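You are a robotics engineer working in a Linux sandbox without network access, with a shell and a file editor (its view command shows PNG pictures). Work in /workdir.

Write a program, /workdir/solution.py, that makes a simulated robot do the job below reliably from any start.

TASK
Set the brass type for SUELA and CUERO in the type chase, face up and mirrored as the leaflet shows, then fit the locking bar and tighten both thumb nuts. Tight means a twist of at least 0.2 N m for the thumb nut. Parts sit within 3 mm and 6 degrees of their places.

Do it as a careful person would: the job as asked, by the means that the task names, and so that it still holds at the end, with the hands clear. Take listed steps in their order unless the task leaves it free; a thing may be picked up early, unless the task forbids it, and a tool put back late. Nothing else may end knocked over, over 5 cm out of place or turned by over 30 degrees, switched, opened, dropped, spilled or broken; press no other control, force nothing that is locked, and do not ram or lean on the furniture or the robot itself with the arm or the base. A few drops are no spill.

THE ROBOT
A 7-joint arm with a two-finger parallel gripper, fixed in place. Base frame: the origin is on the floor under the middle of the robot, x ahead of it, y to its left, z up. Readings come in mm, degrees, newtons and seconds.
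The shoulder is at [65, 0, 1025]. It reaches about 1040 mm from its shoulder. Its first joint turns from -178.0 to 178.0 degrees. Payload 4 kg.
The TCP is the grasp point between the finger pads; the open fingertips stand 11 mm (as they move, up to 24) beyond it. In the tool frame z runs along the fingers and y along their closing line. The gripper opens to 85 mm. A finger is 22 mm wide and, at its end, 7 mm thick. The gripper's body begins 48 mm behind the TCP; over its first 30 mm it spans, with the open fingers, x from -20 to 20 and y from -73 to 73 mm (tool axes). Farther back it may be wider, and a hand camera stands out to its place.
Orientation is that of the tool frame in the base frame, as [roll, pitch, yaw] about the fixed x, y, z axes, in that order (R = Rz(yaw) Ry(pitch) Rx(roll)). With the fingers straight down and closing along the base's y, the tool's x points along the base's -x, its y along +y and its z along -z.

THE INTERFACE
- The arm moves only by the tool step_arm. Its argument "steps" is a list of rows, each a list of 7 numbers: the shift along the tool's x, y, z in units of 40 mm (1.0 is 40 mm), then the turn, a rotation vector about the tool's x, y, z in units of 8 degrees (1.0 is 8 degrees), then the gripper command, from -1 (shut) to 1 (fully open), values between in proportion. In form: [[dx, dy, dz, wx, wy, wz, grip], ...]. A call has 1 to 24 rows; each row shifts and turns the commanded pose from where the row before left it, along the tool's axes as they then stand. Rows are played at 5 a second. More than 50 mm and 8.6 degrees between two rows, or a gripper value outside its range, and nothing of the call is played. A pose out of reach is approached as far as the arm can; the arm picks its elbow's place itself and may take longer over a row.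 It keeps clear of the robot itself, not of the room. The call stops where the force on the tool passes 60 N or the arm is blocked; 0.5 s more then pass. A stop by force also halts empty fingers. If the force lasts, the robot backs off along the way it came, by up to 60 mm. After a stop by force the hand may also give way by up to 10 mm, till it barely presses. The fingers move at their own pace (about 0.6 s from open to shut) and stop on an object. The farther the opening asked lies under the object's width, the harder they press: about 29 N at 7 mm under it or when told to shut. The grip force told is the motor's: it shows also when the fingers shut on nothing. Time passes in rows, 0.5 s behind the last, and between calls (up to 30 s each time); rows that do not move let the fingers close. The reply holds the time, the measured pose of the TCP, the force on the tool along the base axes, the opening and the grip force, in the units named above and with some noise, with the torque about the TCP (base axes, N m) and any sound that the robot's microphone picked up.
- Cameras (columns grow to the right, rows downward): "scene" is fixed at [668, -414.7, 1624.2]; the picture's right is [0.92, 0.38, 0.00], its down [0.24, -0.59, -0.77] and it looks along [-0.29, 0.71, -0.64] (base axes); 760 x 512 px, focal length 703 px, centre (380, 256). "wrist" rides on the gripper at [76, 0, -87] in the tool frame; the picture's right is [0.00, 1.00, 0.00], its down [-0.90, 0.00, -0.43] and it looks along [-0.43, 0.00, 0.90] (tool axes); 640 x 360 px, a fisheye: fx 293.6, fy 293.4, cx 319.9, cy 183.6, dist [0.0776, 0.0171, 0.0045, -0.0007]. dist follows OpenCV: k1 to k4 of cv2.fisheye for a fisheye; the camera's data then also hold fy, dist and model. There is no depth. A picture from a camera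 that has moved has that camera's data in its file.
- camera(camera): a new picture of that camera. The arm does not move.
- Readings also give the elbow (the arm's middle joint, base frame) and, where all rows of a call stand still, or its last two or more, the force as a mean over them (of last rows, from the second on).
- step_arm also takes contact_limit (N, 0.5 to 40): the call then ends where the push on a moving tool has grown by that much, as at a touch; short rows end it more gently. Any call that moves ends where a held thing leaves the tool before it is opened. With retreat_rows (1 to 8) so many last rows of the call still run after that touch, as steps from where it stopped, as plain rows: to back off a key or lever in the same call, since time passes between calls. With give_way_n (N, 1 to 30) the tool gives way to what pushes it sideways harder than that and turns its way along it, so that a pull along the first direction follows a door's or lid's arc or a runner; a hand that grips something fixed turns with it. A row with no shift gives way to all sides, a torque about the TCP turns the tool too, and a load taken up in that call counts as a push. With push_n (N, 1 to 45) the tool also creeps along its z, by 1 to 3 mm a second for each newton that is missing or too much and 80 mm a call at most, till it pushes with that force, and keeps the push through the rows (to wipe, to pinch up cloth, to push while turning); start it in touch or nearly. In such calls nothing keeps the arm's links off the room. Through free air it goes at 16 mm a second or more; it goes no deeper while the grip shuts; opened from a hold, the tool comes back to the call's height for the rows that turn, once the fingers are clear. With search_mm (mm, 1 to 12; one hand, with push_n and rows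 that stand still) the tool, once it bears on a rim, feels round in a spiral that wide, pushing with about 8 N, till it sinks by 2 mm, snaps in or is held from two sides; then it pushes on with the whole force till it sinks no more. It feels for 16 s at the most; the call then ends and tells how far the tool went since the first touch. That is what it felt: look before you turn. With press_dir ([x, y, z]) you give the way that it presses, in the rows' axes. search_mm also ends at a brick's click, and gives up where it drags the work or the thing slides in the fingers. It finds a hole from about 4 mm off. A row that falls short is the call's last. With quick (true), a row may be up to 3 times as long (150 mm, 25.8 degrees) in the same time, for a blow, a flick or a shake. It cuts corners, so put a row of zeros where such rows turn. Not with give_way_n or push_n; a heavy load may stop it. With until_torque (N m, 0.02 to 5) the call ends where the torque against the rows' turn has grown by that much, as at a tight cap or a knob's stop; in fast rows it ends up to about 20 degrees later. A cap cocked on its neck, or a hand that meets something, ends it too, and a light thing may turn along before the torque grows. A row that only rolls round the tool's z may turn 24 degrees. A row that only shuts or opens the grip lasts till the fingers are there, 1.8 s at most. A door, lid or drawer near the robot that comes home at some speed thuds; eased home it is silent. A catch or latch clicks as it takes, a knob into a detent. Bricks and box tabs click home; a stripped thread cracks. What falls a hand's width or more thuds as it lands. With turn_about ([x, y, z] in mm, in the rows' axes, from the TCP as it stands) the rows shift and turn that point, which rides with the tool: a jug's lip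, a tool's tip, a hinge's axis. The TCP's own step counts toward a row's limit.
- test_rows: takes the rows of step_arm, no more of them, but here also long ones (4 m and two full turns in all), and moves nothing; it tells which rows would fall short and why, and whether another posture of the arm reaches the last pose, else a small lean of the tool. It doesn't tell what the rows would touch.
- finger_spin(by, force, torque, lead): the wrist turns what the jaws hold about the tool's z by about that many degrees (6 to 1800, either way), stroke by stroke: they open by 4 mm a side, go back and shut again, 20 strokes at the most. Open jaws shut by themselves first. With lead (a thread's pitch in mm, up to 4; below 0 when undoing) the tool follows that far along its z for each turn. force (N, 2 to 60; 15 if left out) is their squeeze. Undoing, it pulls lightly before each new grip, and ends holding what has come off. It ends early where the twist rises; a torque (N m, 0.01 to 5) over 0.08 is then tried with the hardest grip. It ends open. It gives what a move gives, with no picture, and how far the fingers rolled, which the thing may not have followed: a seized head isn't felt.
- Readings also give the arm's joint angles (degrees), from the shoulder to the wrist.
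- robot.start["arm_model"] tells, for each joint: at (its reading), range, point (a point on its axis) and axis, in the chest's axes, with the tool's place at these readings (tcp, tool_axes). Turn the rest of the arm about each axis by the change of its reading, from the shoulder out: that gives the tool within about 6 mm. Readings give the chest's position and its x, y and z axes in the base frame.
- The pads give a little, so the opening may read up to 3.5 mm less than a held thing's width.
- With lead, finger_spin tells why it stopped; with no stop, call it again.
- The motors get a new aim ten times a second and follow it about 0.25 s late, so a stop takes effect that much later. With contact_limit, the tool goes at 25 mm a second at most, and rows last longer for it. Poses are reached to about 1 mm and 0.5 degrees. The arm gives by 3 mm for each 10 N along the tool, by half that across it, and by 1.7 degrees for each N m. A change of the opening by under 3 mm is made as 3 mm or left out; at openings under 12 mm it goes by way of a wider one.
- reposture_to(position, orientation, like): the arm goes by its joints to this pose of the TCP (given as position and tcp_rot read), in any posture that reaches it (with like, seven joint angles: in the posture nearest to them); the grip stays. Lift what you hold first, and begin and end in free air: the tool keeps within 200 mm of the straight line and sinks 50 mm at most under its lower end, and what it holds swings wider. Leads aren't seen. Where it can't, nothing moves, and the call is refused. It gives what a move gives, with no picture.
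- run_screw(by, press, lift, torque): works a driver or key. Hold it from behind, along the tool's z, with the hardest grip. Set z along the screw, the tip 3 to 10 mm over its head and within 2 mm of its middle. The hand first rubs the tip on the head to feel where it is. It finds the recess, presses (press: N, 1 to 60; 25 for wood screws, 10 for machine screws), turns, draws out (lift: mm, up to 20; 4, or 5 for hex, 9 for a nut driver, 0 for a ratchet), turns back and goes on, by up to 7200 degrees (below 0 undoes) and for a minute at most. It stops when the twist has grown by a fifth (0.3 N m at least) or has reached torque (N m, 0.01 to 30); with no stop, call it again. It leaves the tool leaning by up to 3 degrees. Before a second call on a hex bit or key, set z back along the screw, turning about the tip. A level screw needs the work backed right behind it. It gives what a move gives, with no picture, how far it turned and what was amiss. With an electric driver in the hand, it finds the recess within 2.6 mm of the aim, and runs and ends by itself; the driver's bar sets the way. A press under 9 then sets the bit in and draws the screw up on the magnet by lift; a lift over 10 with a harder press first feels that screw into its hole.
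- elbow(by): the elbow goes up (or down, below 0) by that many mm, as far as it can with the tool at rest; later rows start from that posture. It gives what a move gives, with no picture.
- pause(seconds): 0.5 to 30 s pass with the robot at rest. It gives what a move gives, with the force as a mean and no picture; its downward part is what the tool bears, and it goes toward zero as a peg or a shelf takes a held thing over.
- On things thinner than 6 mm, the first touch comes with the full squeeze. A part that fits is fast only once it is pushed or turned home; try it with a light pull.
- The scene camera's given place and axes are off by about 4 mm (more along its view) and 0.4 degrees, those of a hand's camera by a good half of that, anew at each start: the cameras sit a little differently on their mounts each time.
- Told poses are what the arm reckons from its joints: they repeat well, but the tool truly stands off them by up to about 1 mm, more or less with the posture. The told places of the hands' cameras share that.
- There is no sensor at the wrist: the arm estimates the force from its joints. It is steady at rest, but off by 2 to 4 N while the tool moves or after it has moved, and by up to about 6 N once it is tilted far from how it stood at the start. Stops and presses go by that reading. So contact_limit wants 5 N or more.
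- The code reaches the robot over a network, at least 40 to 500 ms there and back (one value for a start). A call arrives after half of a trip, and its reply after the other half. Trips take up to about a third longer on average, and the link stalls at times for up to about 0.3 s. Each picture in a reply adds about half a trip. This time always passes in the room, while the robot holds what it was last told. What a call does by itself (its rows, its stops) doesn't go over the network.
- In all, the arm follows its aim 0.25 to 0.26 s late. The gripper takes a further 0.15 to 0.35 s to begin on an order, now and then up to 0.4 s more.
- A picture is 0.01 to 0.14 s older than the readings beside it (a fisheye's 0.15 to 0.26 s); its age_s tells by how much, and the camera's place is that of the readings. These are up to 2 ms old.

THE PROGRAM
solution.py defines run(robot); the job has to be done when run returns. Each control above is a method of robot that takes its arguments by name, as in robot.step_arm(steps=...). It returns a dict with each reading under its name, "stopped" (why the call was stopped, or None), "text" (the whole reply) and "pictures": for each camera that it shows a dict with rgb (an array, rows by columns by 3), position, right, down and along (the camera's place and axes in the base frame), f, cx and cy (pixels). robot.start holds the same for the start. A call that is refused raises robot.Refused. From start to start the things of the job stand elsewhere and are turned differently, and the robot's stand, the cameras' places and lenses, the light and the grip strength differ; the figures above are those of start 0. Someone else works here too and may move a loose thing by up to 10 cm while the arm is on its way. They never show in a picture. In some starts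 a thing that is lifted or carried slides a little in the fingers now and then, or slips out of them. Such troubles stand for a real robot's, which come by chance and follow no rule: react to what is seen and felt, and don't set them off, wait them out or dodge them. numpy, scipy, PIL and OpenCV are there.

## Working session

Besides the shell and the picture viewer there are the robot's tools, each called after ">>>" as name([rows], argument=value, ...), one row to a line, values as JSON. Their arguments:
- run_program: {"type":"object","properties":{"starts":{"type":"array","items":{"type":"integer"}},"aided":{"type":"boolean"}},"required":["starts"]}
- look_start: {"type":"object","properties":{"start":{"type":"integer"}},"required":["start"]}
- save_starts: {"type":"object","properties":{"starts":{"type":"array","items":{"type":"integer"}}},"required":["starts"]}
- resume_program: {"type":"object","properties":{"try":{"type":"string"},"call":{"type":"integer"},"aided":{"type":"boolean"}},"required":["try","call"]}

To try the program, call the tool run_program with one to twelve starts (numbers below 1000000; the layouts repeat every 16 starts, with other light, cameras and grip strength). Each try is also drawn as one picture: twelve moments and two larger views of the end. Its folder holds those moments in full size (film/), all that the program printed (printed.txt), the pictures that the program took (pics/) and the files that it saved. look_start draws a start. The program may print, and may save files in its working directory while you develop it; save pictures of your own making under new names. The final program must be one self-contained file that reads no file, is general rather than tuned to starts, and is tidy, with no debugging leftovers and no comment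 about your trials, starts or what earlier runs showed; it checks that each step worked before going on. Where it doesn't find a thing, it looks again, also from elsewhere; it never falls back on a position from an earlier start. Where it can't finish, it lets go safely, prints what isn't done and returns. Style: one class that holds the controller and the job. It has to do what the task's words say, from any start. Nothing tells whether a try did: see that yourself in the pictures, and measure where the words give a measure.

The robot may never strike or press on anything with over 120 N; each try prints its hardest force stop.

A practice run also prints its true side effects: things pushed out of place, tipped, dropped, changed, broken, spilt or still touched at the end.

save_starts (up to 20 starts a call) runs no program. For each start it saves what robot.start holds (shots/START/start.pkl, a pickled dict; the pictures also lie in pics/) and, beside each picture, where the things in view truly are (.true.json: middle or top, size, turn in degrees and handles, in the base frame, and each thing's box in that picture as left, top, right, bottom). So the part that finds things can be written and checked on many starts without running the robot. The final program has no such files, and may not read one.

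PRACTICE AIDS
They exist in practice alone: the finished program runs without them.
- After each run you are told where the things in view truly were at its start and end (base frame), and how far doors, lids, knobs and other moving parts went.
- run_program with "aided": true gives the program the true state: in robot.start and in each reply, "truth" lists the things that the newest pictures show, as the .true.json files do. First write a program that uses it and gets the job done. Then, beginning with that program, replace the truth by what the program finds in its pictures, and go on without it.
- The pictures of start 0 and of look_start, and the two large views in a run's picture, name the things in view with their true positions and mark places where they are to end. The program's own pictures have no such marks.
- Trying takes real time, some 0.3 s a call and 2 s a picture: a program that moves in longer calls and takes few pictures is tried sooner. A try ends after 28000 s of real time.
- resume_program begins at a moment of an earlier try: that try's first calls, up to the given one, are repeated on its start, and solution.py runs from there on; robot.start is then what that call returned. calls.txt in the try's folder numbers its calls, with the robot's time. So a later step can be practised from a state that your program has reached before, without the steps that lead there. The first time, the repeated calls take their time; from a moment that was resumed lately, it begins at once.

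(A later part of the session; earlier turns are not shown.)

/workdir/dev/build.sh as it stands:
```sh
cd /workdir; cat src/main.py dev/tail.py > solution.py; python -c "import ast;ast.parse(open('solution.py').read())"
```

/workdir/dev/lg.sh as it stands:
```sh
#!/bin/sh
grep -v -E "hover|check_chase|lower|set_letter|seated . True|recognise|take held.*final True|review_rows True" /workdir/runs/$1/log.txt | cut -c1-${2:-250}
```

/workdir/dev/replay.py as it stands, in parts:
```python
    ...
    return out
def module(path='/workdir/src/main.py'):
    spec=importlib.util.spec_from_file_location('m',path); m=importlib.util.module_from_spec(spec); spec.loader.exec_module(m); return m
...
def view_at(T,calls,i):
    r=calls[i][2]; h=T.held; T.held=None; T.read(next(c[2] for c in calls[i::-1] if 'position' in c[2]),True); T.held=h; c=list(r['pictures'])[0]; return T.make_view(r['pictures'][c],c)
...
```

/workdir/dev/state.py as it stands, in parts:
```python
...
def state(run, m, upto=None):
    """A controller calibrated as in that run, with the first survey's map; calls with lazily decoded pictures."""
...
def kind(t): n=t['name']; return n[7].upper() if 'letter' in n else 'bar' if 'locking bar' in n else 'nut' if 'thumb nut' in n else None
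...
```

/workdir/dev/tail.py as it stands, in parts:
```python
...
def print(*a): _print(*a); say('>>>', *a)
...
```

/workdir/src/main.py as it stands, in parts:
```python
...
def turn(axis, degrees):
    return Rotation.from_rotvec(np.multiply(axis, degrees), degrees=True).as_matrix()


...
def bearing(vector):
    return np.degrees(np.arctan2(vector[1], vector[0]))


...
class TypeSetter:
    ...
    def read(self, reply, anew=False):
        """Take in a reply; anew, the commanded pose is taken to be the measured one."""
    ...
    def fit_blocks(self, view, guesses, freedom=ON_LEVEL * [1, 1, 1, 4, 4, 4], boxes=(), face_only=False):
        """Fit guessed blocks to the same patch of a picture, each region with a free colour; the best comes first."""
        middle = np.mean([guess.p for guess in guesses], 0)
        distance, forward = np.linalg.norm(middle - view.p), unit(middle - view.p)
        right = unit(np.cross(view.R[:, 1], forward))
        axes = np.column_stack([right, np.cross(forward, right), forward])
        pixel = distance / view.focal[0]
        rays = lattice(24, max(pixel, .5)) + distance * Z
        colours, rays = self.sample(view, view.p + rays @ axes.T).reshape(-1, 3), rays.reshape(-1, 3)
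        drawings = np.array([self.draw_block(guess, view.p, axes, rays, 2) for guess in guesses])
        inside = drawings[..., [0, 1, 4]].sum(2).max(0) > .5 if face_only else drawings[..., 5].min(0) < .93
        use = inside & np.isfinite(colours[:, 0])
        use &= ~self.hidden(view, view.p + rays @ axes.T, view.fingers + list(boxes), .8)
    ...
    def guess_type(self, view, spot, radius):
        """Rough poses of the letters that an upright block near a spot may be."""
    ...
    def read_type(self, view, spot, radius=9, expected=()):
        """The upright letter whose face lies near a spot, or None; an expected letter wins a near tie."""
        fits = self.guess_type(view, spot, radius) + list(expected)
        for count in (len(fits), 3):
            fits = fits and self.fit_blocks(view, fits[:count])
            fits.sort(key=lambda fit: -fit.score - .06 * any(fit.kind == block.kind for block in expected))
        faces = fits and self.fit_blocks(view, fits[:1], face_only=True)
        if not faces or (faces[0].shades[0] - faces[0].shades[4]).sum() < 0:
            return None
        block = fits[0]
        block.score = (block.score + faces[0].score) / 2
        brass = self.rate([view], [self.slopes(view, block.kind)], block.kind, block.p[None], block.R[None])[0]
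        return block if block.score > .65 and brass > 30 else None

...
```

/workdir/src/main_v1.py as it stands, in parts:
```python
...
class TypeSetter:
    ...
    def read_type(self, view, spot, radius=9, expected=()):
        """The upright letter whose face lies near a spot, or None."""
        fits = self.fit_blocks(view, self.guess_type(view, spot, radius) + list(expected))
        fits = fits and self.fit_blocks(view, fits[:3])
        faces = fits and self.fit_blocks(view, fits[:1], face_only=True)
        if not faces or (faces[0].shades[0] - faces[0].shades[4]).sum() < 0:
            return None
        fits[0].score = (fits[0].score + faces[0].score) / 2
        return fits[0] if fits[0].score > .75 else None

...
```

```bash
cd /workdir; cat /tmp/b.py; cat dev/exp_drop.py | head -60
```

```text
import sys,time; sys.path.insert(0,'dev')
from state import *
m=module()
for run in ['026_start10','026_start9','026_start4','026_start6','026_start7','026_start11','025_start3']:
    T,c=state(run,m); o=''
    for l in open(f'runs/{run}/log.txt'):
        if ' recognise ' not in l or l.split()[3][:3] in('nut','bar','Non'): continue
        j=int(l.split()[0]); v=view_at(T,c,j); k=l.split()[3][0]
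        t=min((t for t in c[j][2]['truth'] if kind(t) in m.WIDTH),key=lambda t:np.linalg.norm(np.subtract(t['centre'],T.p)[:2]))
        p=np.array(t['centre'],float); p[2]=T.level+11.5
        g=[m.Record(kind=ch,p=p,R=m.turn(m.Z,t['yaw']+f)) for ch in m.WIDTH for f in ((0,) if ch==kind(t) else (0,90,180,270))]
        fits=T.fit_blocks(v,g); good=next(f for f in fits if f.kind==kind(t)); bad=next(f for f in fits if f.kind!=kind(t))
        o+=f" {kind(t)}{good.score:.2f}/{bad.kind}{good.score-bad.score:.2f}"
    print(run,o,flush=True)

def run(robot):
    T = TypeSetter(_Rec(robot)); rng = np.random.default_rng(int(abs(T.p[0] * 10 + T.reply['joint angles'][0] * 77)))
    T.find_chase(); T.calibrate()
    known = {}
    def things():
        T.look('scene'); return T.robot.truth
    for row, chars in zip(ROWS, ('SU', 'C')):
        for c in chars:
            try: T.attempt(T.set_letter, row, c)
            except RuntimeError as e: say('x', e)
    meta = dict(mount=T.mount, level=T.level, chase=T.chase, fitted=T.fitted, drops=[], white=T.white)
    done = []
    order = list('ELAUERO') + ['nut', 'M', 'nut', 'T', 'bar', 'nut', 'bar', 'nut', 'bar']
    for kind in order:
        try:
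            T.gap = 85; T.travel(T.within_reach(T.in_chase(0, 0, 200)), T.along_rows(T.chase.p)[0]); T.look(); tr = T.robot.truth
            tr = tr + [t for t in things() if not any(np.linalg.norm(np.subtract(t['centre'], u['centre'])) < 3 for u in tr)]
            T.loose = [Record(kind=_kind(t), p=np.array(t['centre'], float) - [0, 0, .4], R=turn(Z, t['yaw']), score=1, t=t) for t in tr if _kind(t)]
            c = [t for t in T.loose if t.kind == kind and t.t['tilt'] in (0, 180) and abs(t.p[2] - T.level - SIZE[kind][2] / 2) < 2]
            if not c: continue
            T.pick(c[rng.integers(len(c))]); T.rise()
            if not T.held.final: T.park(); T.pick(T.loose[-1]); T.rise()
            over = rng.random() < .6
            goal = T.in_chase(rng.uniform(-45, 45), rng.choice([-19, 19]), 0) if over else T.in_chase(rng.uniform(-200, 200), rng.uniform(-90, 90), 0)
            goal = T.within_reach(at_height(goal, T.level + CARRY))
            d = unit(goal - T.aim); T.glide(goal - 20 * d, hand_axes(bearing(T.aim_R[:, 0]))); w = T.held.width; T.held = None; T.gap = w + 12
            v = rng.choice([2, 8, 15])
            T.play([(T.aim + d * v * k, T.aim_R @ turn(Z, k * 3)) for k in range(1, 5)]); drop = T.p
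            T.gap = 85; T.glide(T.aim + 110 * Z); T.look(); first = T.robot.n
            new = [t for t in T.robot.truth if _kind(t) == kind and not any(np.linalg.norm(np.subtract(t['centre'], u['centre'])) < 3 for u in tr)]
            if not new: say('lost', kind); continue
            t = new[0]; spot = np.array(t['centre']) + np.r_[rng.normal(0, 4, 2), 0]; idx = []
            for flip in sorted((-90, 90), key=lambda f: abs(f + 180 * 0 - T.wrist(T.aim, T.aim_R)[1])):
                R = hand_axes(bearing(spot - SHOULDER) + flip)
                for side in (-85, 85):
                    T.travel(T.within_reach(at_height(spot + R[:, 1] * side, T.level + CARRY)), R); T.look(); idx.append(T.robot.n)
            say('DROP', kind, 'over' if over else 'bench', v, t, np.round((t['centre'] - T.chase.p) @ T.chase.R))
            T.check_chase(T.look()); meta['drops'].append(dict(kind=kind, truth=t, spot=spot, views=idx, first=first, chase=T.chase))
            _pk.dump(meta, open('meta.pkl', 'wb'))
        except (RuntimeError, robot.Refused) as e:
            say('x', kind, e); T.held = None; T.grip(40); T.rise()
```

```bash
cd /workdir; cat > /tmp/b2.py <<'E'
import sys,time; sys.path.insert(0,'dev')
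from state import *
m=module()
for run in sys.argv[1:]:
    T,c=state(run,m); o=''
    for l in open(f'runs/{run}/log.txt'):
        if ' recognise ' not in l or l.split()[3][:3] in('nut','bar','Non'): continue
        j=int(l.split()[0]); v=view_at(T,c,j); k=l.split()[3][0]
        t=min((t for t in c[j][2]['truth'] if kind(t) in m.WIDTH),key=lambda t:np.linalg.norm(np.subtract(t['centre'],T.p)[:2]))
        p=np.array(t['centre'],float); p[2]=T.level+11.5
        g=T.guess_type(v,p+[0,0,11.5],12)
        fits=T.fit_blocks(v,g)
        if not fits: o+=' none'; continue
        faces=T.fit_blocks(v,fits[:4],face_only=True)
        def mg(fits):
            good=next((f for f in fits if f.kind==kind(t)),None); bad=next((f for f in fits if f.kind!=kind(t)),None)
            return f"{good.score if good else 0:.2f}/{bad.kind if bad else '-'}{(good.score if good else 0)-(bad.score if bad else 0):.2f}"
        o+=f" {kind(t)}{mg(fits)}|{mg(faces)}"
    print(run,o,flush=True)
E
python3 /tmp/b2.py 026_start10 026_start9 026_start4 026_start6 & python3 /tmp/b2.py 026_start7 026_start11 025_start3 025_start1 025_start12; wait
```

```text
026_start7  S0.88/E0.16|0.93/E0.48 U0.94/L0.14|0.94/L0.22 E0.93/L0.16|0.94/L0.35 L0.89/M0.02|0.94/M0.09 A0.93/M0.36|0.93/M0.49 C0.80/O0.12|0.85/O0.37 U0.94/O0.28|0.97/L0.33 U0.85/L0.15|0.87/L0.20 E0.85/L0.04|0.87/L0.27 R0.89/T0.19|0.81/L0.31 O0.89/C0.07|0.90/C0.18
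026_start10  S0.82/A0.14|0.75/A0.44 U0.94/L0.08|0.93/L0.18 E0.91/S0.14|0.94/S0.33 L0.58/A-0.00|0.68/A0.18 A0.93/T0.31|0.94/T0.50 C0.68/L0.01|0.81/A0.33 U0.85/A0.06|0.88/T0.27 E0.88/S0.11|0.96/S0.30 R0.91/T0.25|0.88/T0.56 O0.91/C0.08|0.94/C0.19
026_start11  S0.82/E0.19|0.83/E0.43 U0.96/L0.12|0.97/L0.20 E0.94/S0.11|0.96/S0.31 L0.95/U0.09|0.97/U0.15 A0.93/M0.11|0.87/M0.30 C0.88/O0.08|0.92/O0.19 U0.81/L0.11|0.85/L0.15 E0.85/L0.10|0.87/L0.30 R0.89/T0.26|0.90/T0.39 O0.91/C0.11|0.92/C0.21 O0.89/C0.08|0.97/C0.17
026_start9  S0.84/E0.15|0.85/E0.49 U0.88/L0.04|0.88/L0.08 E0.91/L0.08|0.94/L0.21 L0.86/A0.05|0.89/A0.15 A0.86/M0.32|0.84/M0.36 C0.92/O0.08|0.92/O0.17 U0.86/L0.07|0.90/L0.15 E0.92/M0.31|0.95/M0.40 R0.92/T0.21|0.96/T0.35 R0.86/S0.13|0.96/S0.24 O0.86/C0.02|0.85/C0.06
025_start3  S0.95/C0.17|0.95/E0.45 U0.88/L0.12|0.91/L0.40 E0.92/M0.16|0.96/M0.26 L0.78/T0.05|0.83/T0.34 A0.92/O0.36|0.91/O0.48 A0.89/M0.36|0.87/M0.41 C0.88/O0.09|0.90/O0.33 U0.94/O0.29|0.97/L0.35 U0.94/T0.28|0.95/L0.28 E0.89/S0.14|0.97/S0.25 R0.91/T0.09|0.92/T0.33 O0.88/C0.11|0.96/C0.23
026_start4  S0.88/E0.22|0.88/E0.44 U0.94/O0.17|0.95/O0.32 U0.96/L0.14|0.97/L0.21 E0.91/M0.28|0.95/M0.42 L0.92/U0.09|0.95/U0.16 A0.88/M0.40|0.91/M0.50 C0.90/O0.06|0.94/O0.14 U0.83/L0.08|0.90/L0.16 E0.87/S0.18|0.95/S0.32 R0.92/L0.19|0.92/L0.39 O0.85/U0.17|0.97/U0.33
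025_start1  S0.87/A0.20|0.79/L0.48 U0.84/L0.21|0.82/L0.32 E0.91/S0.14|0.94/S0.30 L0.77/T0.08|0.91/U0.21 L0.85/U0.13|0.91/U0.25 A0.92/T0.32|0.86/T0.52 C0.90/O0.10|0.91/O0.20 U0.92/L0.05|0.86/L0.08 E0.85/L0.15|0.83/L0.34 R0.89/E0.30|0.93/E0.38 O0.90/C0.11|0.92/C0.23
026_start6  S0.87/C0.16|0.92/E0.52 U0.91/L0.11|0.93/L0.17 E0.91/L0.16|0.95/L0.44 L0.84/A0.08|0.93/U0.20 A0.93/M0.31|0.92/M0.40 C0.82/O0.11|0.86/O0.25 C0.91/O0.08|0.95/O0.23 U0.91/T0.31|0.92/L0.30 U0.89/L0.04|0.89/L0.07 E0.84/M0.22|0.92/M0.34 R0.93/T0.16|0.94/T0.26 O0.88/C0.08|0.96/C0.16
025_start12  S0.87/E0.05|0.83/E0.24 U0.91/L0.12|0.94/L0.20 E0.89/L0.21|0.94/L0.38 L0.90/U0.12|0.94/U0.17 A0.83/M0.32|0.79/M0.45 C0.87/O0.01|0.96/O0.11 U0.92/L0.16|0.92/L0.22 U0.92/T0.33|0.93/L0.33 E0.92/S0.11|0.96/L0.28 R0.88/T0.54|0.94/T0.62 R0.91/T0.30|0.93/E0.48 O0.83/U0.06|0.87/C0.20
```

```bash
cd /workdir; cp src/main.py /tmp/main_before.py; python3 - <<'E'
s=open('src/main.py').read()
old=s[s.index('        fits = self.guess_type(view, spot, radius) + list(expected)'):s.index('        if not faces or (faces[0].shades')]
new='''        fits = self.fit_blocks(view, self.guess_type(view, spot, radius) + list(expected))
        faces = self.fit_blocks(view, fits[:4], face_only=True)
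        faces.sort(key=lambda fit: -fit.score - .03 * any(fit.kind == block.kind for block in expected))
        fits = self.fit_blocks(view, faces[:1])
        faces = self.fit_blocks(view, fits, face_only=True)
'''
s=s.replace(old,new)
s=s.replace('''the best comes first."""
        middle = np.mean(''','''the best comes first."""
        if not guesses:
            return []
        middle = np.mean(''')
open('src/main.py','w').write(s)
E
cat > /tmp/b3.py <<'E'
import sys,time; sys.path.insert(0,'dev')
from state import *
ms=[module('/tmp/main_before.py'),module()]
for run in sys.argv[1:]:
  for m in ms:
    T,c=state(run,m); o=''
    for l in open(f'runs/{run}/log.txt'):
        if ' recognise ' not in l or l.split()[3][:3] in('nut','bar','Non'): continue
        j=int(l.split()[0]); v=view_at(T,c,j); k=l.split()[3][0]
        t=min((t for t in c[j][2]['truth'] if kind(t) in m.WIDTH),key=lambda t:np.linalg.norm(np.subtract(t['centre'],T.p)[:2]))
        p=np.array(t['centre'],float); p[2]=T.level+11.5
        r=T.read_type(v,p+[0,0,11.5],12,[m.Record(kind=kind(t),p=p+[1,-1,0],R=m.turn(m.Z,t['yaw']+3))])
        o+=f" {kind(t)}"+(f"{'' if r.kind==kind(t) else '!!!'+r.kind}{r.score:.2f}/{np.linalg.norm((r.p-p)[:2]):.1f}/{(m.bearing(r.R[:,0])-t['yaw']+90)%180-90:.0f}" if r else 'NONE')
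    print(run,o,flush=True)
E
python3 /tmp/b3.py 026_start10 026_start9 026_start4 026_start6 026_start7 026_start11 025_start3 025_start1 025_start12 > /tmp/b3.txt & python3 /tmp/a.py; wait; cat /tmp/b3.txt
```

```text
026_start10 missing [] weak [] wrong [] false cands [] 25s
026_start9 missing [] weak [] wrong [] false cands [('bar', 0.51, False)] 21s
026_start4 missing [] weak [] wrong [] false cands [] 24s
026_start6 missing [] weak [] wrong [] false cands [('bar', 0.55, False), ('bar', 0.52, False)] 24s
026_start7 missing [] weak [] wrong [] false cands [('nut', 0.56, False)] 24s
026_start11 missing [] weak [] wrong [] false cands [] 25s
025_start1 missing [] weak [] wrong [] false cands [('bar', 0.51, False), ('nut', 0.61, True)] 27s
025_start3 missing [] weak [] wrong [] false cands [('A', 0.65, False), ('C', 0.78, False)] 21s
025_start12 missing [] weak [] wrong [] false cands [('nut', 0.53, False)] 20s
021_start8 missing ['E', 'bar'] weak [] wrong [] false cands [] 27s
021_start13 missing [] weak [] wrong [] false cands [] 20s
021_start5 missing [] weak [] wrong [] false cands [] 28s
026_start10  S0.79/1.4/0 U0.93/1.6/0 E0.95/0.7/0 L0.74/0.5/1 A0.95/1.1/-1 C0.78/1.2/-1 U0.87/0.9/0 E0.95/0.8/-0 R0.89/1.5/0 O0.95/0.9/-1
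026_start10  S0.78/1.5/-0 U0.93/1.6/0 E0.95/0.7/0 L0.78/0.3/-0 A0.95/1.1/-1 C0.80/1.2/-0 U0.89/0.9/-0 E0.95/0.8/-0 R0.89/1.6/0 O0.95/0.9/-1
026_start9  S0.85/0.5/-0 U0.87/0.5/1 E0.93/0.4/-2 L0.84/0.6/0 A0.86/0.9/0 C0.92/0.6/1 U0.90/1.0/0 E0.94/0.2/0 R0.95/0.5/-0 R0.93/0.8/1 O0.85/0.5/-1
026_start9  S0.85/0.5/-0 U0.88/0.5/2 E0.93/0.5/-2 L0.87/0.7/-0 A0.86/0.9/0 C0.92/0.6/1 U0.90/1.0/-0 E0.95/0.2/0 R0.95/0.5/-0 R0.93/1.1/1 O0.86/0.6/-1
026_start4  S0.91/1.0/0 U0.95/0.8/-1 U0.97/0.8/1 E0.94/0.1/-0 L0.96/0.6/1 A0.91/0.5/-0 C0.94/0.5/-0 U0.91/0.6/1 E0.94/0.9/1 R0.93/0.4/0 O0.94/0.7/1
026_start4  S0.91/1.0/0 U0.95/0.8/-1 U0.97/0.9/1 E0.95/0.2/-0 L0.96/0.6/1 A0.91/0.5/-0 C0.94/0.6/0 U0.91/0.6/1 E0.94/0.9/1 R0.93/0.3/0 O0.95/0.6/1
026_start6  S0.92/0.3/-0 U0.94/0.2/0 E0.95/0.5/-0 L0.91/0.6/0 A0.94/0.2/-0 C0.85/0.9/1 C0.94/0.4/0 U0.93/0.6/-0 U0.89/0.4/0 E0.93/1.4/-0 R0.94/0.4/-0 O0.94/0.9/-0
026_start6  S0.92/0.3/-1 U0.94/0.2/0 E0.95/0.5/-1 L0.92/0.6/0 A0.93/0.2/-0 C0.84/0.9/1 C0.94/0.4/0 U0.93/0.6/-0 U0.89/0.4/0 E0.92/1.3/-0 R0.94/0.4/-0 O0.94/0.8/-0
026_start7  S0.93/0.5/-0 U0.94/0.8/-0 E0.94/0.5/-1 L0.88/0.6/-0 A0.94/0.5/-1 C0.82/0.7/1 U0.96/1.1/-0 U0.85/1.0/-0 E0.86/0.3/-0 R0.84/0.8/-0 O0.92/0.9/-0
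026_start7  S0.93/0.5/-1 U0.95/0.7/-0 E0.94/0.5/-1 L0.91/0.7/-0 A0.94/0.5/-1 C0.83/0.7/1 U0.96/1.1/-0 U0.86/1.1/-0 E0.86/0.3/-0 R0.83/0.8/-1 O0.92/0.9/-0
026_start11  S0.83/0.7/-1 U0.97/0.8/1 E0.96/1.1/-0 L0.97/0.5/-0 A0.86/0.7/0 C0.93/0.4/0 U0.83/0.8/-0 E0.87/0.8/-0 R0.91/0.6/-1 O0.93/1.0/-0 O0.96/0.3/0
026_start11  S0.84/0.7/-1 U0.97/0.8/1 E0.96/1.1/-0 L0.97/0.5/-0 A0.86/0.7/0 C0.93/0.4/0 U0.83/0.8/-0 E0.87/0.8/-0 R0.91/0.6/-1 O0.93/1.0/-0 O0.96/0.4/0
025_start3  S0.96/1.2/0 U0.92/0.2/0 E0.95/1.2/1 L0.87/1.2/-0 A0.93/0.6/0 A0.90/1.1/0 C0.90/0.8/1 U0.97/0.9/0 U0.95/0.6/-0 E0.95/1.3/1 R0.92/0.2/-0 O0.95/1.1/1
025_start3  S0.96/1.2/1 U0.92/0.1/1 E0.95/1.2/1 L0.88/1.2/0 A0.93/0.6/0 A0.89/1.1/0 C0.90/0.8/1 U0.97/0.9/0 U0.95/0.7/-1 E0.95/1.3/1 R0.92/0.2/-0 O0.95/1.1/1
025_start1  S0.83/0.8/-1 U0.85/0.7/0 E0.95/1.1/0 L0.87/1.2/0 L0.91/1.1/-1 A0.89/0.7/-1 C0.91/1.0/-1 U0.88/0.7/1 E0.88/0.3/-0 R0.93/0.4/-0 O0.91/0.7/-1
025_start1  S0.83/0.8/-1 U0.85/0.7/1 E0.95/1.2/0 L0.87/1.2/0 L0.90/1.1/-0 A0.89/0.7/-1 C0.91/1.0/-1 U0.89/0.7/1 E0.87/0.3/-0 R0.93/0.4/-0 O0.91/0.7/-1
025_start12  S0.87/0.9/1 U0.93/0.2/0 E0.93/0.3/-0 L0.95/1.0/-0 A0.86/0.7/0 C0.95/1.0/1 U0.93/0.4/1 U0.93/0.5/0 E0.95/0.7/0 R0.94/0.4/0 R0.93/0.2/1 O0.86/0.6/1
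025_start12  S0.87/0.9/1 U0.93/0.2/0 E0.94/0.3/-0 L0.95/1.0/-0 A0.85/0.7/1 C0.95/1.0/0 U0.93/0.4/1 U0.93/0.5/0 E0.95/0.7/0 R0.95/0.4/0 R0.93/0.2/1 O0.86/0.6/1
```

```bash
cd /workdir; sh dev/build.sh; cp src/main.py dev/main_v027.py
```

```text
(no output)
```

>>> run_program(starts=[14,15,10,2,5,8], aided=true)

```text
start 14: the program ran to its end; ended at 1244 s after 700 calls; force stops 0; side effects: none; picture: runs/027_start14/film.png
truly, at the start (base frame, mm): letter s type middle [722.0, 214.0, 752.0], turned -69.0 degrees; letter u type middle [348.0, 417.0, 752.0], turned 2.0 degrees; letter e type middle [790.0, 345.0, 752.0], turned 0.0 degrees; letter l type middle [357.0, 488.0, 752.0], turned 100.0 degrees; letter a type middle [606.0, 262.0, 752.0], turned -112.0 degrees; letter c type middle [432.0, 595.0, 752.0], turned 117.0 degrees; letter u type middle [672.0, 224.0, 752.0], turned -165.0 degrees; letter e type middle [354.0, 542.0, 752.0], turned 67.0 degrees; letter r type middle [705.0, 321.0, 752.0], turned -131.0 degrees; letter o type middle [270.0, 436.0, 752.0], turned -62.0 degrees; locking bar middle [616.0, 433.0, 744.0], turned -37.0 degrees; thumb nut middle [402.0, 461.0, 747.0], turned -147.0 degrees; thumb nut middle [474.0, 543.0, 747.0], turned 137.0 degrees; type chase middle [504.0, 377.0, 760.0], turned -45.0 degrees; letter t type middle [629.0, 163.0, 752.0], turned -35.0 degrees; letter m type middle [417.0, 545.0, 752.0], turned -51.0 degrees
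truly, at the end (base frame, mm): letter s type middle [571.0, 397.0, 764.0], turned -45.0 degrees; letter u type middle [559.0, 409.0, 764.0], turned -45.0 degrees; letter e type middle [522.0, 393.0, 764.0], turned -45.0 degrees; letter l type middle [538.0, 430.0, 764.0], turned -45.0 degrees; letter a type middle [526.0, 442.0, 764.0], turned -45.0 degrees; letter c type middle [544.0, 370.0, 764.0], turned -45.0 degrees; letter u type middle [533.0, 382.0, 764.0], turned -45.0 degrees; letter e type middle [548.0, 420.0, 764.0], turned -45.0 degrees; letter r type middle [511.0, 403.0, 764.0], turned -45.0 degrees; letter o type middle [498.0, 416.0, 764.0], turned 134.0 degrees; locking bar middle [534.0, 407.0, 763.0], turned -45.0 degrees; thumb nut middle [590.0, 350.0, 775.0], turned 167.0 degrees; thumb nut middle [477.0, 464.0, 775.0], turned 90.0 degrees; type chase middle [504.0, 377.0, 760.0], turned -45.0 degrees; letter m type middle [417.0, 545.0, 752.0], turned -51.0 degrees; leaflet middle [663.0, 612.0, 873.0], turned -49.0 degrees
Trouble: the fingers missed U
The job is done.

start 15: the program ran to its end; ended at 1045 s after 622 calls; force stops 0; side effects: none; picture: runs/027_start15/film.png
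truly, at the start (base frame, mm): letter s type middle [401.0, 179.0, 752.0], turned -162.0 degrees; letter u type middle [265.0, 420.0, 752.0], turned 53.0 degrees; letter e type middle [490.0, 50.0, 752.0], turned -148.0 degrees; letter l type middle [445.0, 452.0, 752.0], turned 10.0 degrees; letter a type middle [584.0, 162.0, 752.0], turned -138.0 degrees; letter c type middle [382.0, 499.0, 752.0], turned -37.0 degrees; letter u type middle [513.0, 87.0, 752.0], turned 42.0 degrees; letter e type middle [307.0, 525.0, 752.0], turned 160.0 degrees; letter r type middle [537.0, 127.0, 752.0], turned -12.0 degrees; letter o type middle [281.0, 454.0, 752.0], turned -132.0 degrees; locking bar middle [568.0, 241.0, 744.0], turned -132.0 degrees; thumb nut middle [278.0, 350.0, 747.0], turned -107.0 degrees; thumb nut middle [706.0, 237.0, 747.0], turned 164.0 degrees; letter t type middle [559.0, 92.0, 752.0], turned -35.0 degrees; heel lift middle [690.0, 64.0, 744.0], turned -10.0 degrees; type chase middle [433.0, 306.0, 760.0], turned -45.0 degrees
truly, at the end (base frame, mm): letter s type middle [500.0, 326.0, 764.0], turned 135.0 degrees; letter u type middle [462.0, 311.0, 764.0], turned -45.0 degrees; letter e type middle [451.0, 322.0, 764.0], turned -46.0 degrees; letter l type middle [468.0, 358.0, 764.0], turned -45.0 degrees; letter a type middle [456.0, 370.0, 764.0], turned -45.0 degrees; letter c type middle [473.0, 299.0, 764.0], turned -45.0 degrees; letter u type middle [488.0, 337.0, 764.0], turned -45.0 degrees; letter e type middle [478.0, 349.0, 764.0], turned -45.0 degrees; letter r type middle [440.0, 332.0, 764.0], turned -46.0 degrees; letter o type middle [428.0, 345.0, 764.0], turned 135.0 degrees; locking bar middle [463.0, 335.0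, 763.0], turned -45.0 degrees; thumb nut middle [407.0, 393.0, 775.0], turned -153.0 degrees; thumb nut middle [520.0, 279.0, 775.0], turned 164.0 degrees; type chase middle [433.0, 306.0, 760.0], turned -45.0 degrees; letter m type middle [346.0, 474.0, 752.0], turned -51.0 degrees; leaflet middle [627.0, 535.0, 873.0], turned -38.0 degrees
The job is done.

start 10: the program ran to its end; ended at 1704 s after 931 calls; force stops 0; side effects: none; picture: runs/027_start10/film.png
truly, at the start (base frame, mm): letter s type middle [453.0, 339.0, 752.0], turned -141.0 degrees; letter u type middle [191.0, 502.0, 752.0], turned -129.0 degrees; letter e type middle [506.0, 142.0, 752.0], turned 149.0 degrees; letter l type middle [168.0, 673.0, 752.0], turned -137.0 degrees; letter a type middle [482.0, 242.0, 752.0], turned -34.0 degrees; letter c type middle [368.0, 549.0, 752.0], turned -138.0 degrees; letter u type middle [313.0, 232.0, 752.0], turned 70.0 degrees; letter e type middle [149.0, 444.0, 752.0], turned 148.0 degrees; letter r type middle [352.0, 174.0, 752.0], turned 83.0 degrees; letter o type middle [144.0, 546.0, 752.0], turned -28.0 degrees; locking bar middle [445.0, 520.0, 744.0], turned -44.0 degrees; thumb nut middle [281.0, 628.0, 747.0], turned 163.0 degrees; thumb nut middle [250.0, 267.0, 747.0], turned 120.0 degrees; letter m type middle [240.0, 580.0, 752.0], turned -51.0 degrees
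truly, at the end (base frame, mm): letter s type middle [393.0, 431.0, 764.0], turned 135.0 degrees; letter u type middle [355.0, 416.0, 764.0], turned -45.0 degrees; letter e type middle [344.0, 427.0, 764.0], turned -45.0 degrees; letter l type middle [361.0, 463.0, 764.0], turned -45.0 degrees; letter a type middle [348.0, 476.0, 764.0], turned -45.0 degrees; letter c type middle [367.0, 404.0, 764.0], turned -45.0 degrees; letter u type middle [382.0, 443.0, 764.0], turned -45.0 degrees; letter e type middle [371.0, 454.0, 764.0], turned -45.0 degrees; letter r type middle [334.0, 437.0, 764.0], turned -45.0 degrees; letter o type middle [321.0, 450.0, 764.0], turned 135.0 degrees; locking bar middle [357.0, 440.0, 763.0], turned -45.0 degrees; thumb nut middle [300.0, 497.0, 775.0], turned 116.0 degrees; thumb nut middle [413.0, 385.0, 775.0], turned 102.0 degrees; type chase middle [327.0, 411.0, 760.0], turned -45.0 degrees; letter m type middle [240.0, 580.0, 752.0], turned -51.0 degrees; leaflet middle [596.0, 585.0, 873.0], turned -40.0 degrees
Trouble: L is not where it was seen
Trouble: L is not where it was seen
Trouble: L is not where it was seen
Trouble: L is not where it was seen
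Trouble: L is not where it was seen
The job is done.

start 2: the program ran to its end; ended at 1370 s after 741 calls; force stops 0; side effects: none; picture: runs/027_start2/film.png
truly, at the start (base frame, mm): letter s type middle [333.0, 260.0, 752.0], turned 39.0 degrees; letter u type middle [195.0, 473.0, 752.0], turned 108.0 degrees; letter e type middle [723.0, 341.0, 752.0], turned 148.0 degrees; letter l type middle [457.0, 526.0, 752.0], turned -129.0 degrees; letter a type middle [303.0, 293.0, 752.0], turned 60.0 degrees; letter c type middle [511.0, 512.0, 752.0], turned -77.0 degrees; letter u type middle [451.0, 236.0, 752.0], turned 122.0 degrees; letter e type middle [230.0, 439.0, 752.0], turned -37.0 degrees; letter r type middle [579.0, 312.0, 752.0], turned 86.0 degrees; letter o type middle [273.0, 480.0, 752.0], turned -54.0 degrees; locking bar middle [610.0, 415.0, 744.0], turned 131.0 degrees; thumb nut middle [144.0, 490.0, 747.0], turned -127.0 degrees; thumb nut middle [478.0, 299.0, 747.0], turned 1.0 degrees; letter m type middle [311.0, 580.0, 752.0], turned -51.0 degrees; type chase middle [398.0, 412.0, 760.0], turned -45.0 degrees
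truly, at the end (base frame, mm): letter s type middle [464.0, 433.0, 764.0], turned 135.0 degrees; letter u type middle [426.0, 417.0, 764.0], turned -45.0 degrees; letter e type middle [415.0, 428.0, 764.0], turned -45.0 degrees; letter l type middle [432.0, 465.0, 764.0], turned -45.0 degrees; letter a type middle [421.0, 476.0, 764.0], turned -45.0 degrees; letter c type middle [438.0, 405.0, 764.0], turned -45.0 degrees; letter u type middle [453.0, 444.0, 764.0], turned -45.0 degrees; letter e type middle [442.0, 455.0, 764.0], turned -45.0 degrees; letter r type middle [405.0, 439.0, 764.0], turned -45.0 degrees; letter o type middle [392.0, 452.0, 764.0], turned 135.0 degrees; locking bar middle [428.0, 443.0, 763.0], turned 135.0 degrees; thumb nut middle [484.0, 386.0, 775.0], turned 169.0 degrees; thumb nut middle [371.0, 499.0, 775.0], turned -14.0 degrees; type chase middle [398.0, 412.0, 760.0], turned -45.0 degrees; letter m type middle [311.0, 580.0, 752.0], turned -51.0 degrees; leaflet middle [565.0, 667.0, 873.0], turned -45.0 degrees
Trouble: E slipped out of the fingers
Trouble: U slipped out of the fingers
The job is done.

start 5: the program ran to its end; ended at 1188 s after 651 calls; force stops 0; side effects: none; picture: runs/027_start5/film.png
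truly, at the start (base frame, mm): letter s type middle [583.0, 325.0, 752.0], turned 142.0 degrees; letter u type middle [254.0, 537.0, 752.0], turned 143.0 degrees; letter e type middle [481.0, 339.0, 752.0], turned -33.0 degrees; letter l type middle [298.0, 727.0, 752.0], turned 66.0 degrees; letter a type middle [374.0, 260.0, 752.0], turned -28.0 degrees; letter c type middle [216.0, 483.0, 752.0], turned -87.0 degrees; letter u type middle [220.0, 316.0, 752.0], turned -118.0 degrees; letter e type middle [176.0, 336.0, 752.0], turned 7.0 degrees; letter r type middle [406.0, 297.0, 752.0], turned -77.0 degrees; letter o type middle [255.0, 293.0, 752.0], turned 123.0 degrees; locking bar middle [364.0, 559.0, 744.0], turned 132.0 degrees; thumb nut middle [214.0, 649.0, 747.0], turned -92.0 degrees; thumb nut middle [513.0, 408.0, 747.0], turned -120.0 degrees; letter t type middle [453.0, 198.0, 752.0], turned -35.0 degrees; heel lift middle [584.0, 170.0, 744.0], turned -10.0 degrees; heel lift middle [582.0, 56.0, 744.0], turned -115.0 degrees
truly, at the end (base frame, mm): letter s type middle [393.0, 432.0, 764.0], turned -45.0 degrees; letter u type middle [382.0, 443.0, 764.0], turned -45.0 degrees; letter e type middle [371.0, 455.0, 764.0], turned -45.0 degrees; letter l type middle [361.0, 464.0, 764.0], turned -45.0 degrees; letter a type middle [350.0, 476.0, 764.0], turned -45.0 degrees; letter c type middle [367.0, 405.0, 764.0], turned -45.0 degrees; letter u type middle [355.0, 417.0, 764.0], turned -45.0 degrees; letter e type middle [344.0, 428.0, 764.0], turned -45.0 degrees; letter r type middle [334.0, 438.0, 764.0], turned -45.0 degrees; letter o type middle [321.0, 451.0, 764.0], turned -45.0 degrees; locking bar middle [357.0, 442.0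, 763.0], turned 135.0 degrees; thumb nut middle [413.0, 385.0, 775.0], turned -139.0 degrees; thumb nut middle [300.0, 498.0, 775.0], turned -138.0 degrees; type chase middle [327.0, 412.0, 760.0], turned -45.0 degrees; letter m type middle [240.0, 580.0, 752.0], turned -51.0 degrees; leaflet middle [554.0, 614.0, 873.0], turned -47.0 degrees
The job is done.

start 8: the program ran to its end; ended at 2206 s after 1177 calls; force stops 0; side effects: none; picture: runs/027_start8/film.png
truly, at the start (base frame, mm): letter s type middle [660.0, 6.0, 752.0], turned -166.0 degrees; letter u type middle [432.0, 365.0, 752.0], turned 64.0 degrees; letter e type middle [565.0, 85.0, 752.0], turned -157.0 degrees; letter l type middle [414.0, 312.0, 752.0], turned 35.0 degrees; letter a type middle [608.0, 141.0, 752.0], turned 151.0 degrees; letter c type middle [577.0, 455.0, 752.0], turned -12.0 degrees; letter u type middle [678.0, 84.0, 752.0], turned 88.0 degrees; letter e type middle [567.0, 575.0, 752.0], turned -176.0 degrees; letter r type middle [576.0, 37.0, 752.0], turned 67.0 degrees; letter o type middle [464.0, 485.0, 752.0], turned 135.0 degrees; locking bar middle [696.0, 581.0, 744.0], turned 84.0 degrees; thumb nut middle [688.0, 382.0, 747.0], turned -75.0 degrees; thumb nut middle [785.0, 40.0, 747.0], turned 106.0 degrees; letter t type middle [510.0, 70.0, 752.0], turned -80.0 degrees; heel lift middle [501.0, -122.0, 744.0], turned -160.0 degrees; heel lift middle [583.0, -43.0, 744.0], turned -55.0 degrees
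truly, at the end (base frame, mm): letter s type middle [633.0, 276.0, 764.0], turned -90.0 degrees; letter u type middle [595.0, 292.0, 764.0], turned -90.0 degrees; letter e type middle [633.0, 307.0, 764.0], turned -90.0 degrees; letter l type middle [633.0, 321.0, 764.0], turned -90.0 degrees; letter a type middle [634.0, 339.0, 764.0], turned -90.0 degrees; letter c type middle [595.0, 275.0, 764.0], turned -90.0 degrees; letter u type middle [633.0, 292.0, 764.0], turned -90.0 degrees; letter e type middle [595.0, 307.0, 764.0], turned -90.0 degrees; letter r type middle [595.0, 322.0, 764.0], turned -90.0 degrees; letter o type middle [596.0, 340.0, 764.0], turned 90.0 degrees; locking bar middle [615.0, 309.0, 763.0], turned 90.0 degrees; thumb nut middle [614.0, 228.0, 775.0], turned -145.0 degrees; thumb nut middle [614.0, 388.0, 775.0], turned 14.0 degrees; type chase middle [572.0, 309.0, 760.0], turned -90.0 degrees; letter m type middle [630.0, 490.0, 752.0], turned -96.0 degrees; leaflet middle [874.0, 312.0, 873.0], turned -93.0 degrees
Trouble: not found: bar
Trouble: not found: bar
Trouble: not found: bar
Trouble: not found: bar
Trouble: S slipped out of the fingers
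Trouble: C slipped out of the fingers
Trouble: O slipped out of the fingers
The job is done.
```

```bash
cd /workdir; head -c 9000 runs/027_start10/log.txt | grep -v -E "hover|check_chase|lower|seated" | cut -c1-260 | head -70
```

```text
26 t41 calibrate chase[357.06 441.34 749.4 ] y-45.1 s0.92 level 739.9 mount [-1.49 -2.37 -2.27 -0.22 -0.15 -0.11]
41 t71 survey M1.95 S1.94 A1.93 C1.93 U1.93 O1.92 E1.89 T1.89 nut1.86 E1.84 U1.83 R1.78 bar1.64 L1.63 nut1.52 missing []
41 t71 review_rows True
46 t84 recognise S[452.12 337.94 751.4 ] y38.2 s0.90 (err [-0.9 -1.1 -0.6] 179)
50 t92 take held [ 4.61  0.   24.4 ] final True lean [ 0. -0. -1.] open 19.9 F 32.1 J [46. 46.  8. 92. -8. 43.  5.]
67 t120 set_letter ===== S [32.32 19.   14.  ]
72 t126 recognise U[312.71 231.79 751.4 ] y69.0 s0.95 (err [-0.3 -0.2 -0.6] -1)
76 t134 take held [-4.38  0.   24.6 ] final True lean [ 0. -0. -1.] open 19.9 F 31.8 J [  54.   33.   16.  127.  -22.   23. -130.]
93 t168 set_letter ===== U [16.75 19.   14.  ]
96 t171 recognise E[149.59 442.97 751.4 ] y148.5 s0.97 (err [ 0.6 -1.  -0.6] 0)
100 t178 take held [ 5.02 -0.   24.59] final True lean [ 0. -0. -1.] open 19.9 F 31.3 J [ 64.  43. -22. 104.  24.  37.  49.]
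117 t209 set_letter ===== E [ 0.94 19.   14.  ]
122 t217 recognise None
>>> Trouble: L is not where it was seen
142 t256 survey M1.95 A1.93 C1.92 O1.92 U1.92 E1.89 T1.89 nut1.89 R1.78 bar1.73 nut1.54 missing ['L']
142 t256 suspects C[167.9  673.81 752.53] y-136.0 s45.11 (err [-200.1  124.8    0.5] 2) C[181.35 657.95 772.33] y-137.6 s26.71 (err [-186.7  108.9   20.3] 0)
157 t289 recognise L[166.74 672.08 751.4 ] y-137.6 s0.85 (err [-1.3 -0.9 -0.6] -1)
157 t289 recognise L[167.4  673.44 751.4 ] y-136.5 s0.86 (err [-0.6  0.4 -0.6] 0)
157 t289 recognise L[168.2  672.95 751.4 ] y-137.3 s0.86 (err [ 0.2 -0.1 -0.6] -0)
157 t289 recognise L[168.08 672.27 751.4 ] y-136.5 s0.87 (err [ 0.1 -0.7 -0.6] 1)
157 t289 examine L[168.08 672.27 751.4 ] y-136.5 (err [ 0.1 -0.7 -0.6] 1) stands True z [0. 0. 1.]
174 t334 survey Linf M1.95 A1.93 C1.92 U1.92 O1.92 E1.90 T1.89 nut1.89 R1.79 bar1.73 nut1.55 missing []
180 t347 review_rows True
185 t356 recognise None
>>> Trouble: L is not where it was seen
205 t393 survey M1.95 A1.93 C1.93 U1.92 O1.92 nut1.91 E1.90 T1.89 R1.79 bar1.73 nut1.57 missing ['L']
205 t393 suspects C[168.97 672.33 755.33] y-138.2 s42.70 (err [-199.   123.3    3.3] -0)
220 t426 recognise L[166.94 672.54 751.4 ] y-137.0 s0.86 (err [-1.1 -0.5 -0.6] 0)
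220 t426 recognise L[167.3 673.6 751.4] y-136.7 s0.85 (err [-0.7  0.6 -0.6] 0)
220 t426 recognise L[168.37 673.13 751.4 ] y-137.6 s0.87 (err [ 0.4  0.1 -0.6] -1)
220 t426 recognise L[168.01 672.38 751.4 ] y-136.2 s0.87 (err [ 0.  -0.6 -0.6] 1)
220 t426 examine L[168.37 673.13 751.4 ] y-137.6 (err [ 0.4  0.1 -0.6] -1) stands True z [0. 0. 1.]
237 t468 survey Linf M1.95 A1.93 C1.93 U1.92 O1.92 nut1.91 E1.90 T1.89 R1.79 bar1.73 nut1.57 missing []
243 t480 review_rows True
248 t489 recognise None
>>> Trouble: L is not where it was seen
268 t528 survey M1.95 A1.93 C1.93 O1.92 U1.92 T1.89 E1.88 nut1.86 R1.78 bar1.70 nut1.54 missing ['L']
268 t528 suspects C[167.85 673.68 752.19] y44.1 s43.47 (err [-200.2  124.7    0.2] -178) C[181.88 656.73 772.86] y-139.2 s28.42 (err [-186.1  107.7   20.9] -1)
283 t560 recognise L[167.08 672.6  751.4 ] y-136.8 s0.85 (err [-0.9 -0.4 -0.6] 0)
283 t560 recognise L[167.36 673.66 751.4 ] y-136.6 s0.85 (err [-0.6  0.7 -0.6] 0)
283 t560 recognise L[168.43 672.98 751.4 ] y-137.3 s0.87 (err [ 0.4 -0.  -0.6] -0)
283 t560 recognise L[167.95 672.28 751.4 ] y-136.5 s0.88 (err [-0.1 -0.7 -0.6] 0)
283 t560 examine L[167.95 672.28 751.4 ] y-136.5 (err [-0.1 -0.7 -0.6] 0) stands True z [0. 0. 1.]
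300 t604 survey Linf M1.96 A1.93 C1.93 U1.92 O1.92 E1.90 T1.89 nut1.86 R1.78 bar1.70 nut1.54 missing []
306 t616 review_rows True
311 t625 recognise None
>>> Trouble: L is not where it was seen
331 t664 survey M1.95 A1.93 C1.93 O1.92 U1.91 E1.89 nut1.89 T1.89 R1.78 bar1.70 nut1.54 missing ['L']
331 t664 suspects C[168.05 673.51 752.35] y43.0 s48.33 (err [-199.9  124.5    0.4] -179) C[178.61 660.6  769.06] y-140.3 s31.42 (err [-189.4  111.6   17.1] -2)
346 t697 recognise L[166.7  672.31 751.4 ] y-136.9 s0.86 (err [-1.3 -0.7 -0.6] 0)
346 t697 recognise L[167.09 673.74 751.4 ] y-136.6 s0.86 (err [-0.9  0.7 -0.6] 0)
346 t697 recognise L[168.02 673.19 751.4 ] y-137.5 s0.86 (err [ 0.   0.2 -0.6] -0)
346 t697 recognise L[167.98 672.47 751.4 ] y-136.1 s0.87 (err [-0.  -0.5 -0.6] 1)
346 t697 examine L[167.98 672.47 751.4 ] y-136.1 (err [-0.  -0.5 -0.6] 1) stands True z [0. 0. 1.]
363 t739 survey Linf M1.95 A1.93 C1.93 O1.92 U1.92 nut1.91 E1.89 T1.89 R1.79 bar1.73 nut1.54 missing []
369 t752 review_rows True
374 t762 recognise None
>>> Trouble: L is not where it was seen
394 t799 survey M1.95 C1.93 A1.93 U1.92 O1.92 nut1.92 T1.89 E1.89 R1.78 bar1.70 nut1.51 missing ['L']
394 t799 suspects C[167.87 673.36 752.41] y44.4 s44.81 (err [-200.1  124.4    0.4] -178) C[238.77 577.87 756.63] y-10.6 s13.14 (err [-129.2   28.9    4.6] 127)
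409 t830 recognise L[166.82 672.53 751.4 ] y-137.1 s0.85 (err [-1.2 -0.5 -0.6] -0)
409 t830 recognise L[167.17 673.73 751.4 ] y-136.7 s0.86 (err [-0.8  0.7 -0.6] 0)
409 t830 recognise L[168.01 672.87 751.4 ] y-137.3 s0.86 (err [ 0.  -0.1 -0.6] -0)
409 t830 recognise L[168.   672.61 751.4 ] y-135.9 s0.87 (err [ 0.  -0.4 -0.6] 1)
409 t830 examine L[168.   672.61 751.4 ] y-135.9 (err [ 0.  -0.4 -0.6] 1) stands True z [0. 0. 1.]
426 t871 survey Linf M1.95 A1.93 C1.93 U1.92 O1.92 nut1.92 T1.89 E1.89 R1.78 bar1.72 nut1.52 missing []
432 t883 review_rows True
437 t892 recognise L[166.56 671.49 751.4 ] y-133.8 s0.70 (err [-1.4 -1.5 -0.6] 3)
441 t900 take held [-6.61 -0.   24.  ] final True lean [ 0. -0. -1.] open 19.9 F 32.3 J [ 79.  67.  -4.  42.   4.  71. -36.]
458 t929 set_letter ===== L [-12.5  19.   14. ]
```

```bash
cd /workdir; sh dev/lg.sh 027_start8 260 | grep -v stroke | head -80
```

```text
28 t54 calibrate chase[615.08 309.54 748.7 ] y-90.1 s0.90 level 739.2 mount [ 3.98  1.36 -2.77 -0.43 -0.01  0.25]
49 t97 survey A1.95 S1.94 R1.93 E1.93 U1.93 U1.92 C1.91 O1.90 T1.89 L1.85 M1.85 E1.79 nut1.71 nut1.65 missing ['bar']
88 t188 survey M1.97 U1.95 O1.95 A1.95 C1.95 S1.94 R1.93 E1.93 U1.93 L1.93 T1.89 E1.89 nut1.88 nut1.66 missing ['bar']
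88 t188 suspects bar[564.74 324.88 745.42] y-90.6 s66.01 (err [-131.3 -256.1    1.4] -175)
103 t242 examine None
>>> Trouble: not found: bar
121 t277 survey A1.95 S1.94 R1.93 E1.93 U1.93 U1.93 C1.91 O1.91 T1.89 M1.85 L1.85 E1.80 nut1.68 nut1.65 missing ['bar']
160 t363 survey M1.97 U1.96 A1.95 O1.95 C1.95 S1.94 R1.93 E1.93 U1.93 L1.93 T1.89 E1.89 nut1.79 nut1.74 missing ['bar']
160 t363 suspects bar[561.75 330.5  744.63] y88.5 s69.36 (err [-134.2 -250.5    0.6] 4)
175 t414 examine None
>>> Trouble: not found: bar
193 t447 survey A1.95 S1.94 E1.93 R1.93 U1.93 C1.92 U1.91 O1.90 T1.90 M1.85 L1.85 E1.79 nut1.65 nut1.62 missing ['bar']
232 t532 survey M1.97 C1.96 A1.95 O1.95 U1.94 S1.94 U1.93 E1.93 R1.93 L1.93 T1.90 E1.89 nut1.82 nut1.74 missing ['bar']
232 t532 suspects bar[565.69 302.38 743.93] y87.3 s71.60 (err [-130.3 -278.6   -0.1] 3)
247 t584 examine None
>>> Trouble: not found: bar
265 t615 survey S1.94 R1.93 E1.93 U1.92 U1.91 C1.91 O1.91 T1.90 A1.90 M1.85 L1.85 E1.81 nut1.65 nut1.65 missing ['bar']
304 t702 survey M1.97 O1.95 C1.95 S1.94 U1.94 R1.93 E1.93 U1.93 L1.93 T1.90 A1.90 E1.89 nut1.79 nut1.77 missing ['bar']
304 t702 suspects bar[564.47 324.9  747.52] y89.2 s73.11 (err [-131.5 -256.1    3.5] 5)
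319 t754 examine None
>>> Trouble: not found: bar
337 t785 survey A1.95 S1.94 R1.94 U1.93 E1.93 U1.93 C1.92 O1.91 T1.89 M1.86 L1.85 E1.79 nut1.71 nut1.62 bar1.45 missing []
   !349 reposture_to [653.7, 5.9, 830.0] 0.0 stopped: the held thing left the tool; the commanded pose is now the measured one
>>> Trouble: S slipped out of the fingers
367 t847 survey A1.96 S1.94 E1.93 R1.93 U1.93 U1.93 C1.91 O1.90 T1.89 L1.85 M1.84 E1.79 nut1.65 nut1.59 bar1.45 missing []
382 t872 examine S[658.2  -10.98 750.7 ] y128.2 (err [ 0.2  0.  -1.3] 0) stands True z [0. 0. 1.]
397 t899 examine bar[696.04 580.93 743.7 ] y83.6 s398.64 (err [ 0.  -0.1 -0.3] -0) stands True z [0. 0. 1.]
   !532 step_arm [573.7, 455.6, 831.1] 0.0 stopped in row 4: the held thing left the tool; the commanded pose is now the measured one
>>> Trouble: C slipped out of the fingers
558 t1185 survey U1.93 R1.93 C1.91 O1.90 T1.89 M1.85 E1.81 nut1.71 nut1.62 bar1.45 missing []
573 t1212 examine C[576.44 454.72 750.7 ] y-14.9 (err [ 0.4  0.7 -1.3] -2) stands True z [0. 0. 1.]
642 t1327 take held [ 1.2  0.  20.9] final False lean [ 0.34  0.02 -0.94] open 20.0 F 37.8 J [ 62.  70.  23.  41.  -7.  57. -50.]
650 t1340 park E[497.67 383.73 750.7 ] y176.0 (err [-0.3 -0.3 -1.3] -0) z [0. 0. 1.] lean [ 0.34 -0.02 -0.94] J [ 67.  44.  28.  92.  -5.  35. -48.]
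   !712 reposture_to [461.4, 476.8, 831.6] 0.0 stopped: the held thing left the tool; the commanded pose is now the measured one
>>> Trouble: O slipped out of the fingers
738 t1487 survey O1.90 T1.89 M1.85 nut1.71 nut1.65 bar1.41 missing []
753 t1513 examine O[461.02 480.77 750.7 ] y-44.3 (err [ 1.  -0.2 -1.3] 180) stands True z [0. 0. 1.]
768 t1536 examine bar[697.46 582.36 743.7 ] y83.8 s402.49 (err [ 1.5  1.4 -0.3] -0) stands True z [0. 0. 1.]
812 t1609 take held [-3.98  0.   27.2 ] final False lean [ 0.07  0.69 -0.72] open 16.1 F 37.3 J [ 27.  79. -10.  33. -36.  47.  77.]
820 t1624 park bar[437.67 443.73 743.7 ] y91.3 (err [-0.3 -2.3 -0.3] 0) z [-0.  0.  1.] lean [-0.02  0.69 -0.72] J [  4.  52. -39. 107. -49.  13. 113.]
846 t1661 press_on 0.30
851 t1670 press_on 0.10
   !873 step_arm [614.1, 229.4, 800.8] 25.2 
887 t1739 take held [-8.82 -0.   22.16] final False lean [ 0.02  0.06 -1.  ] open 26.0 F 37.9 J [ -2.  74. -18.  29.  14.  77. 159.]
895 t1752 park nut[657.67  43.73 746.7 ] y-14.7 (err [ 0.7 -1.3 -0.3] -123) z [-0. -0.  1.] lean [ 0.01  0.   -1.  ] J [ -4.  51. -18.  71.  16.  60. 150.]
925 t1795 press_on 6.00
1044 t1992 press_on 0.40
1055 t2009 press_on 6.10
1176 t2205 press_on 0.10
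>>> The job is done.
```

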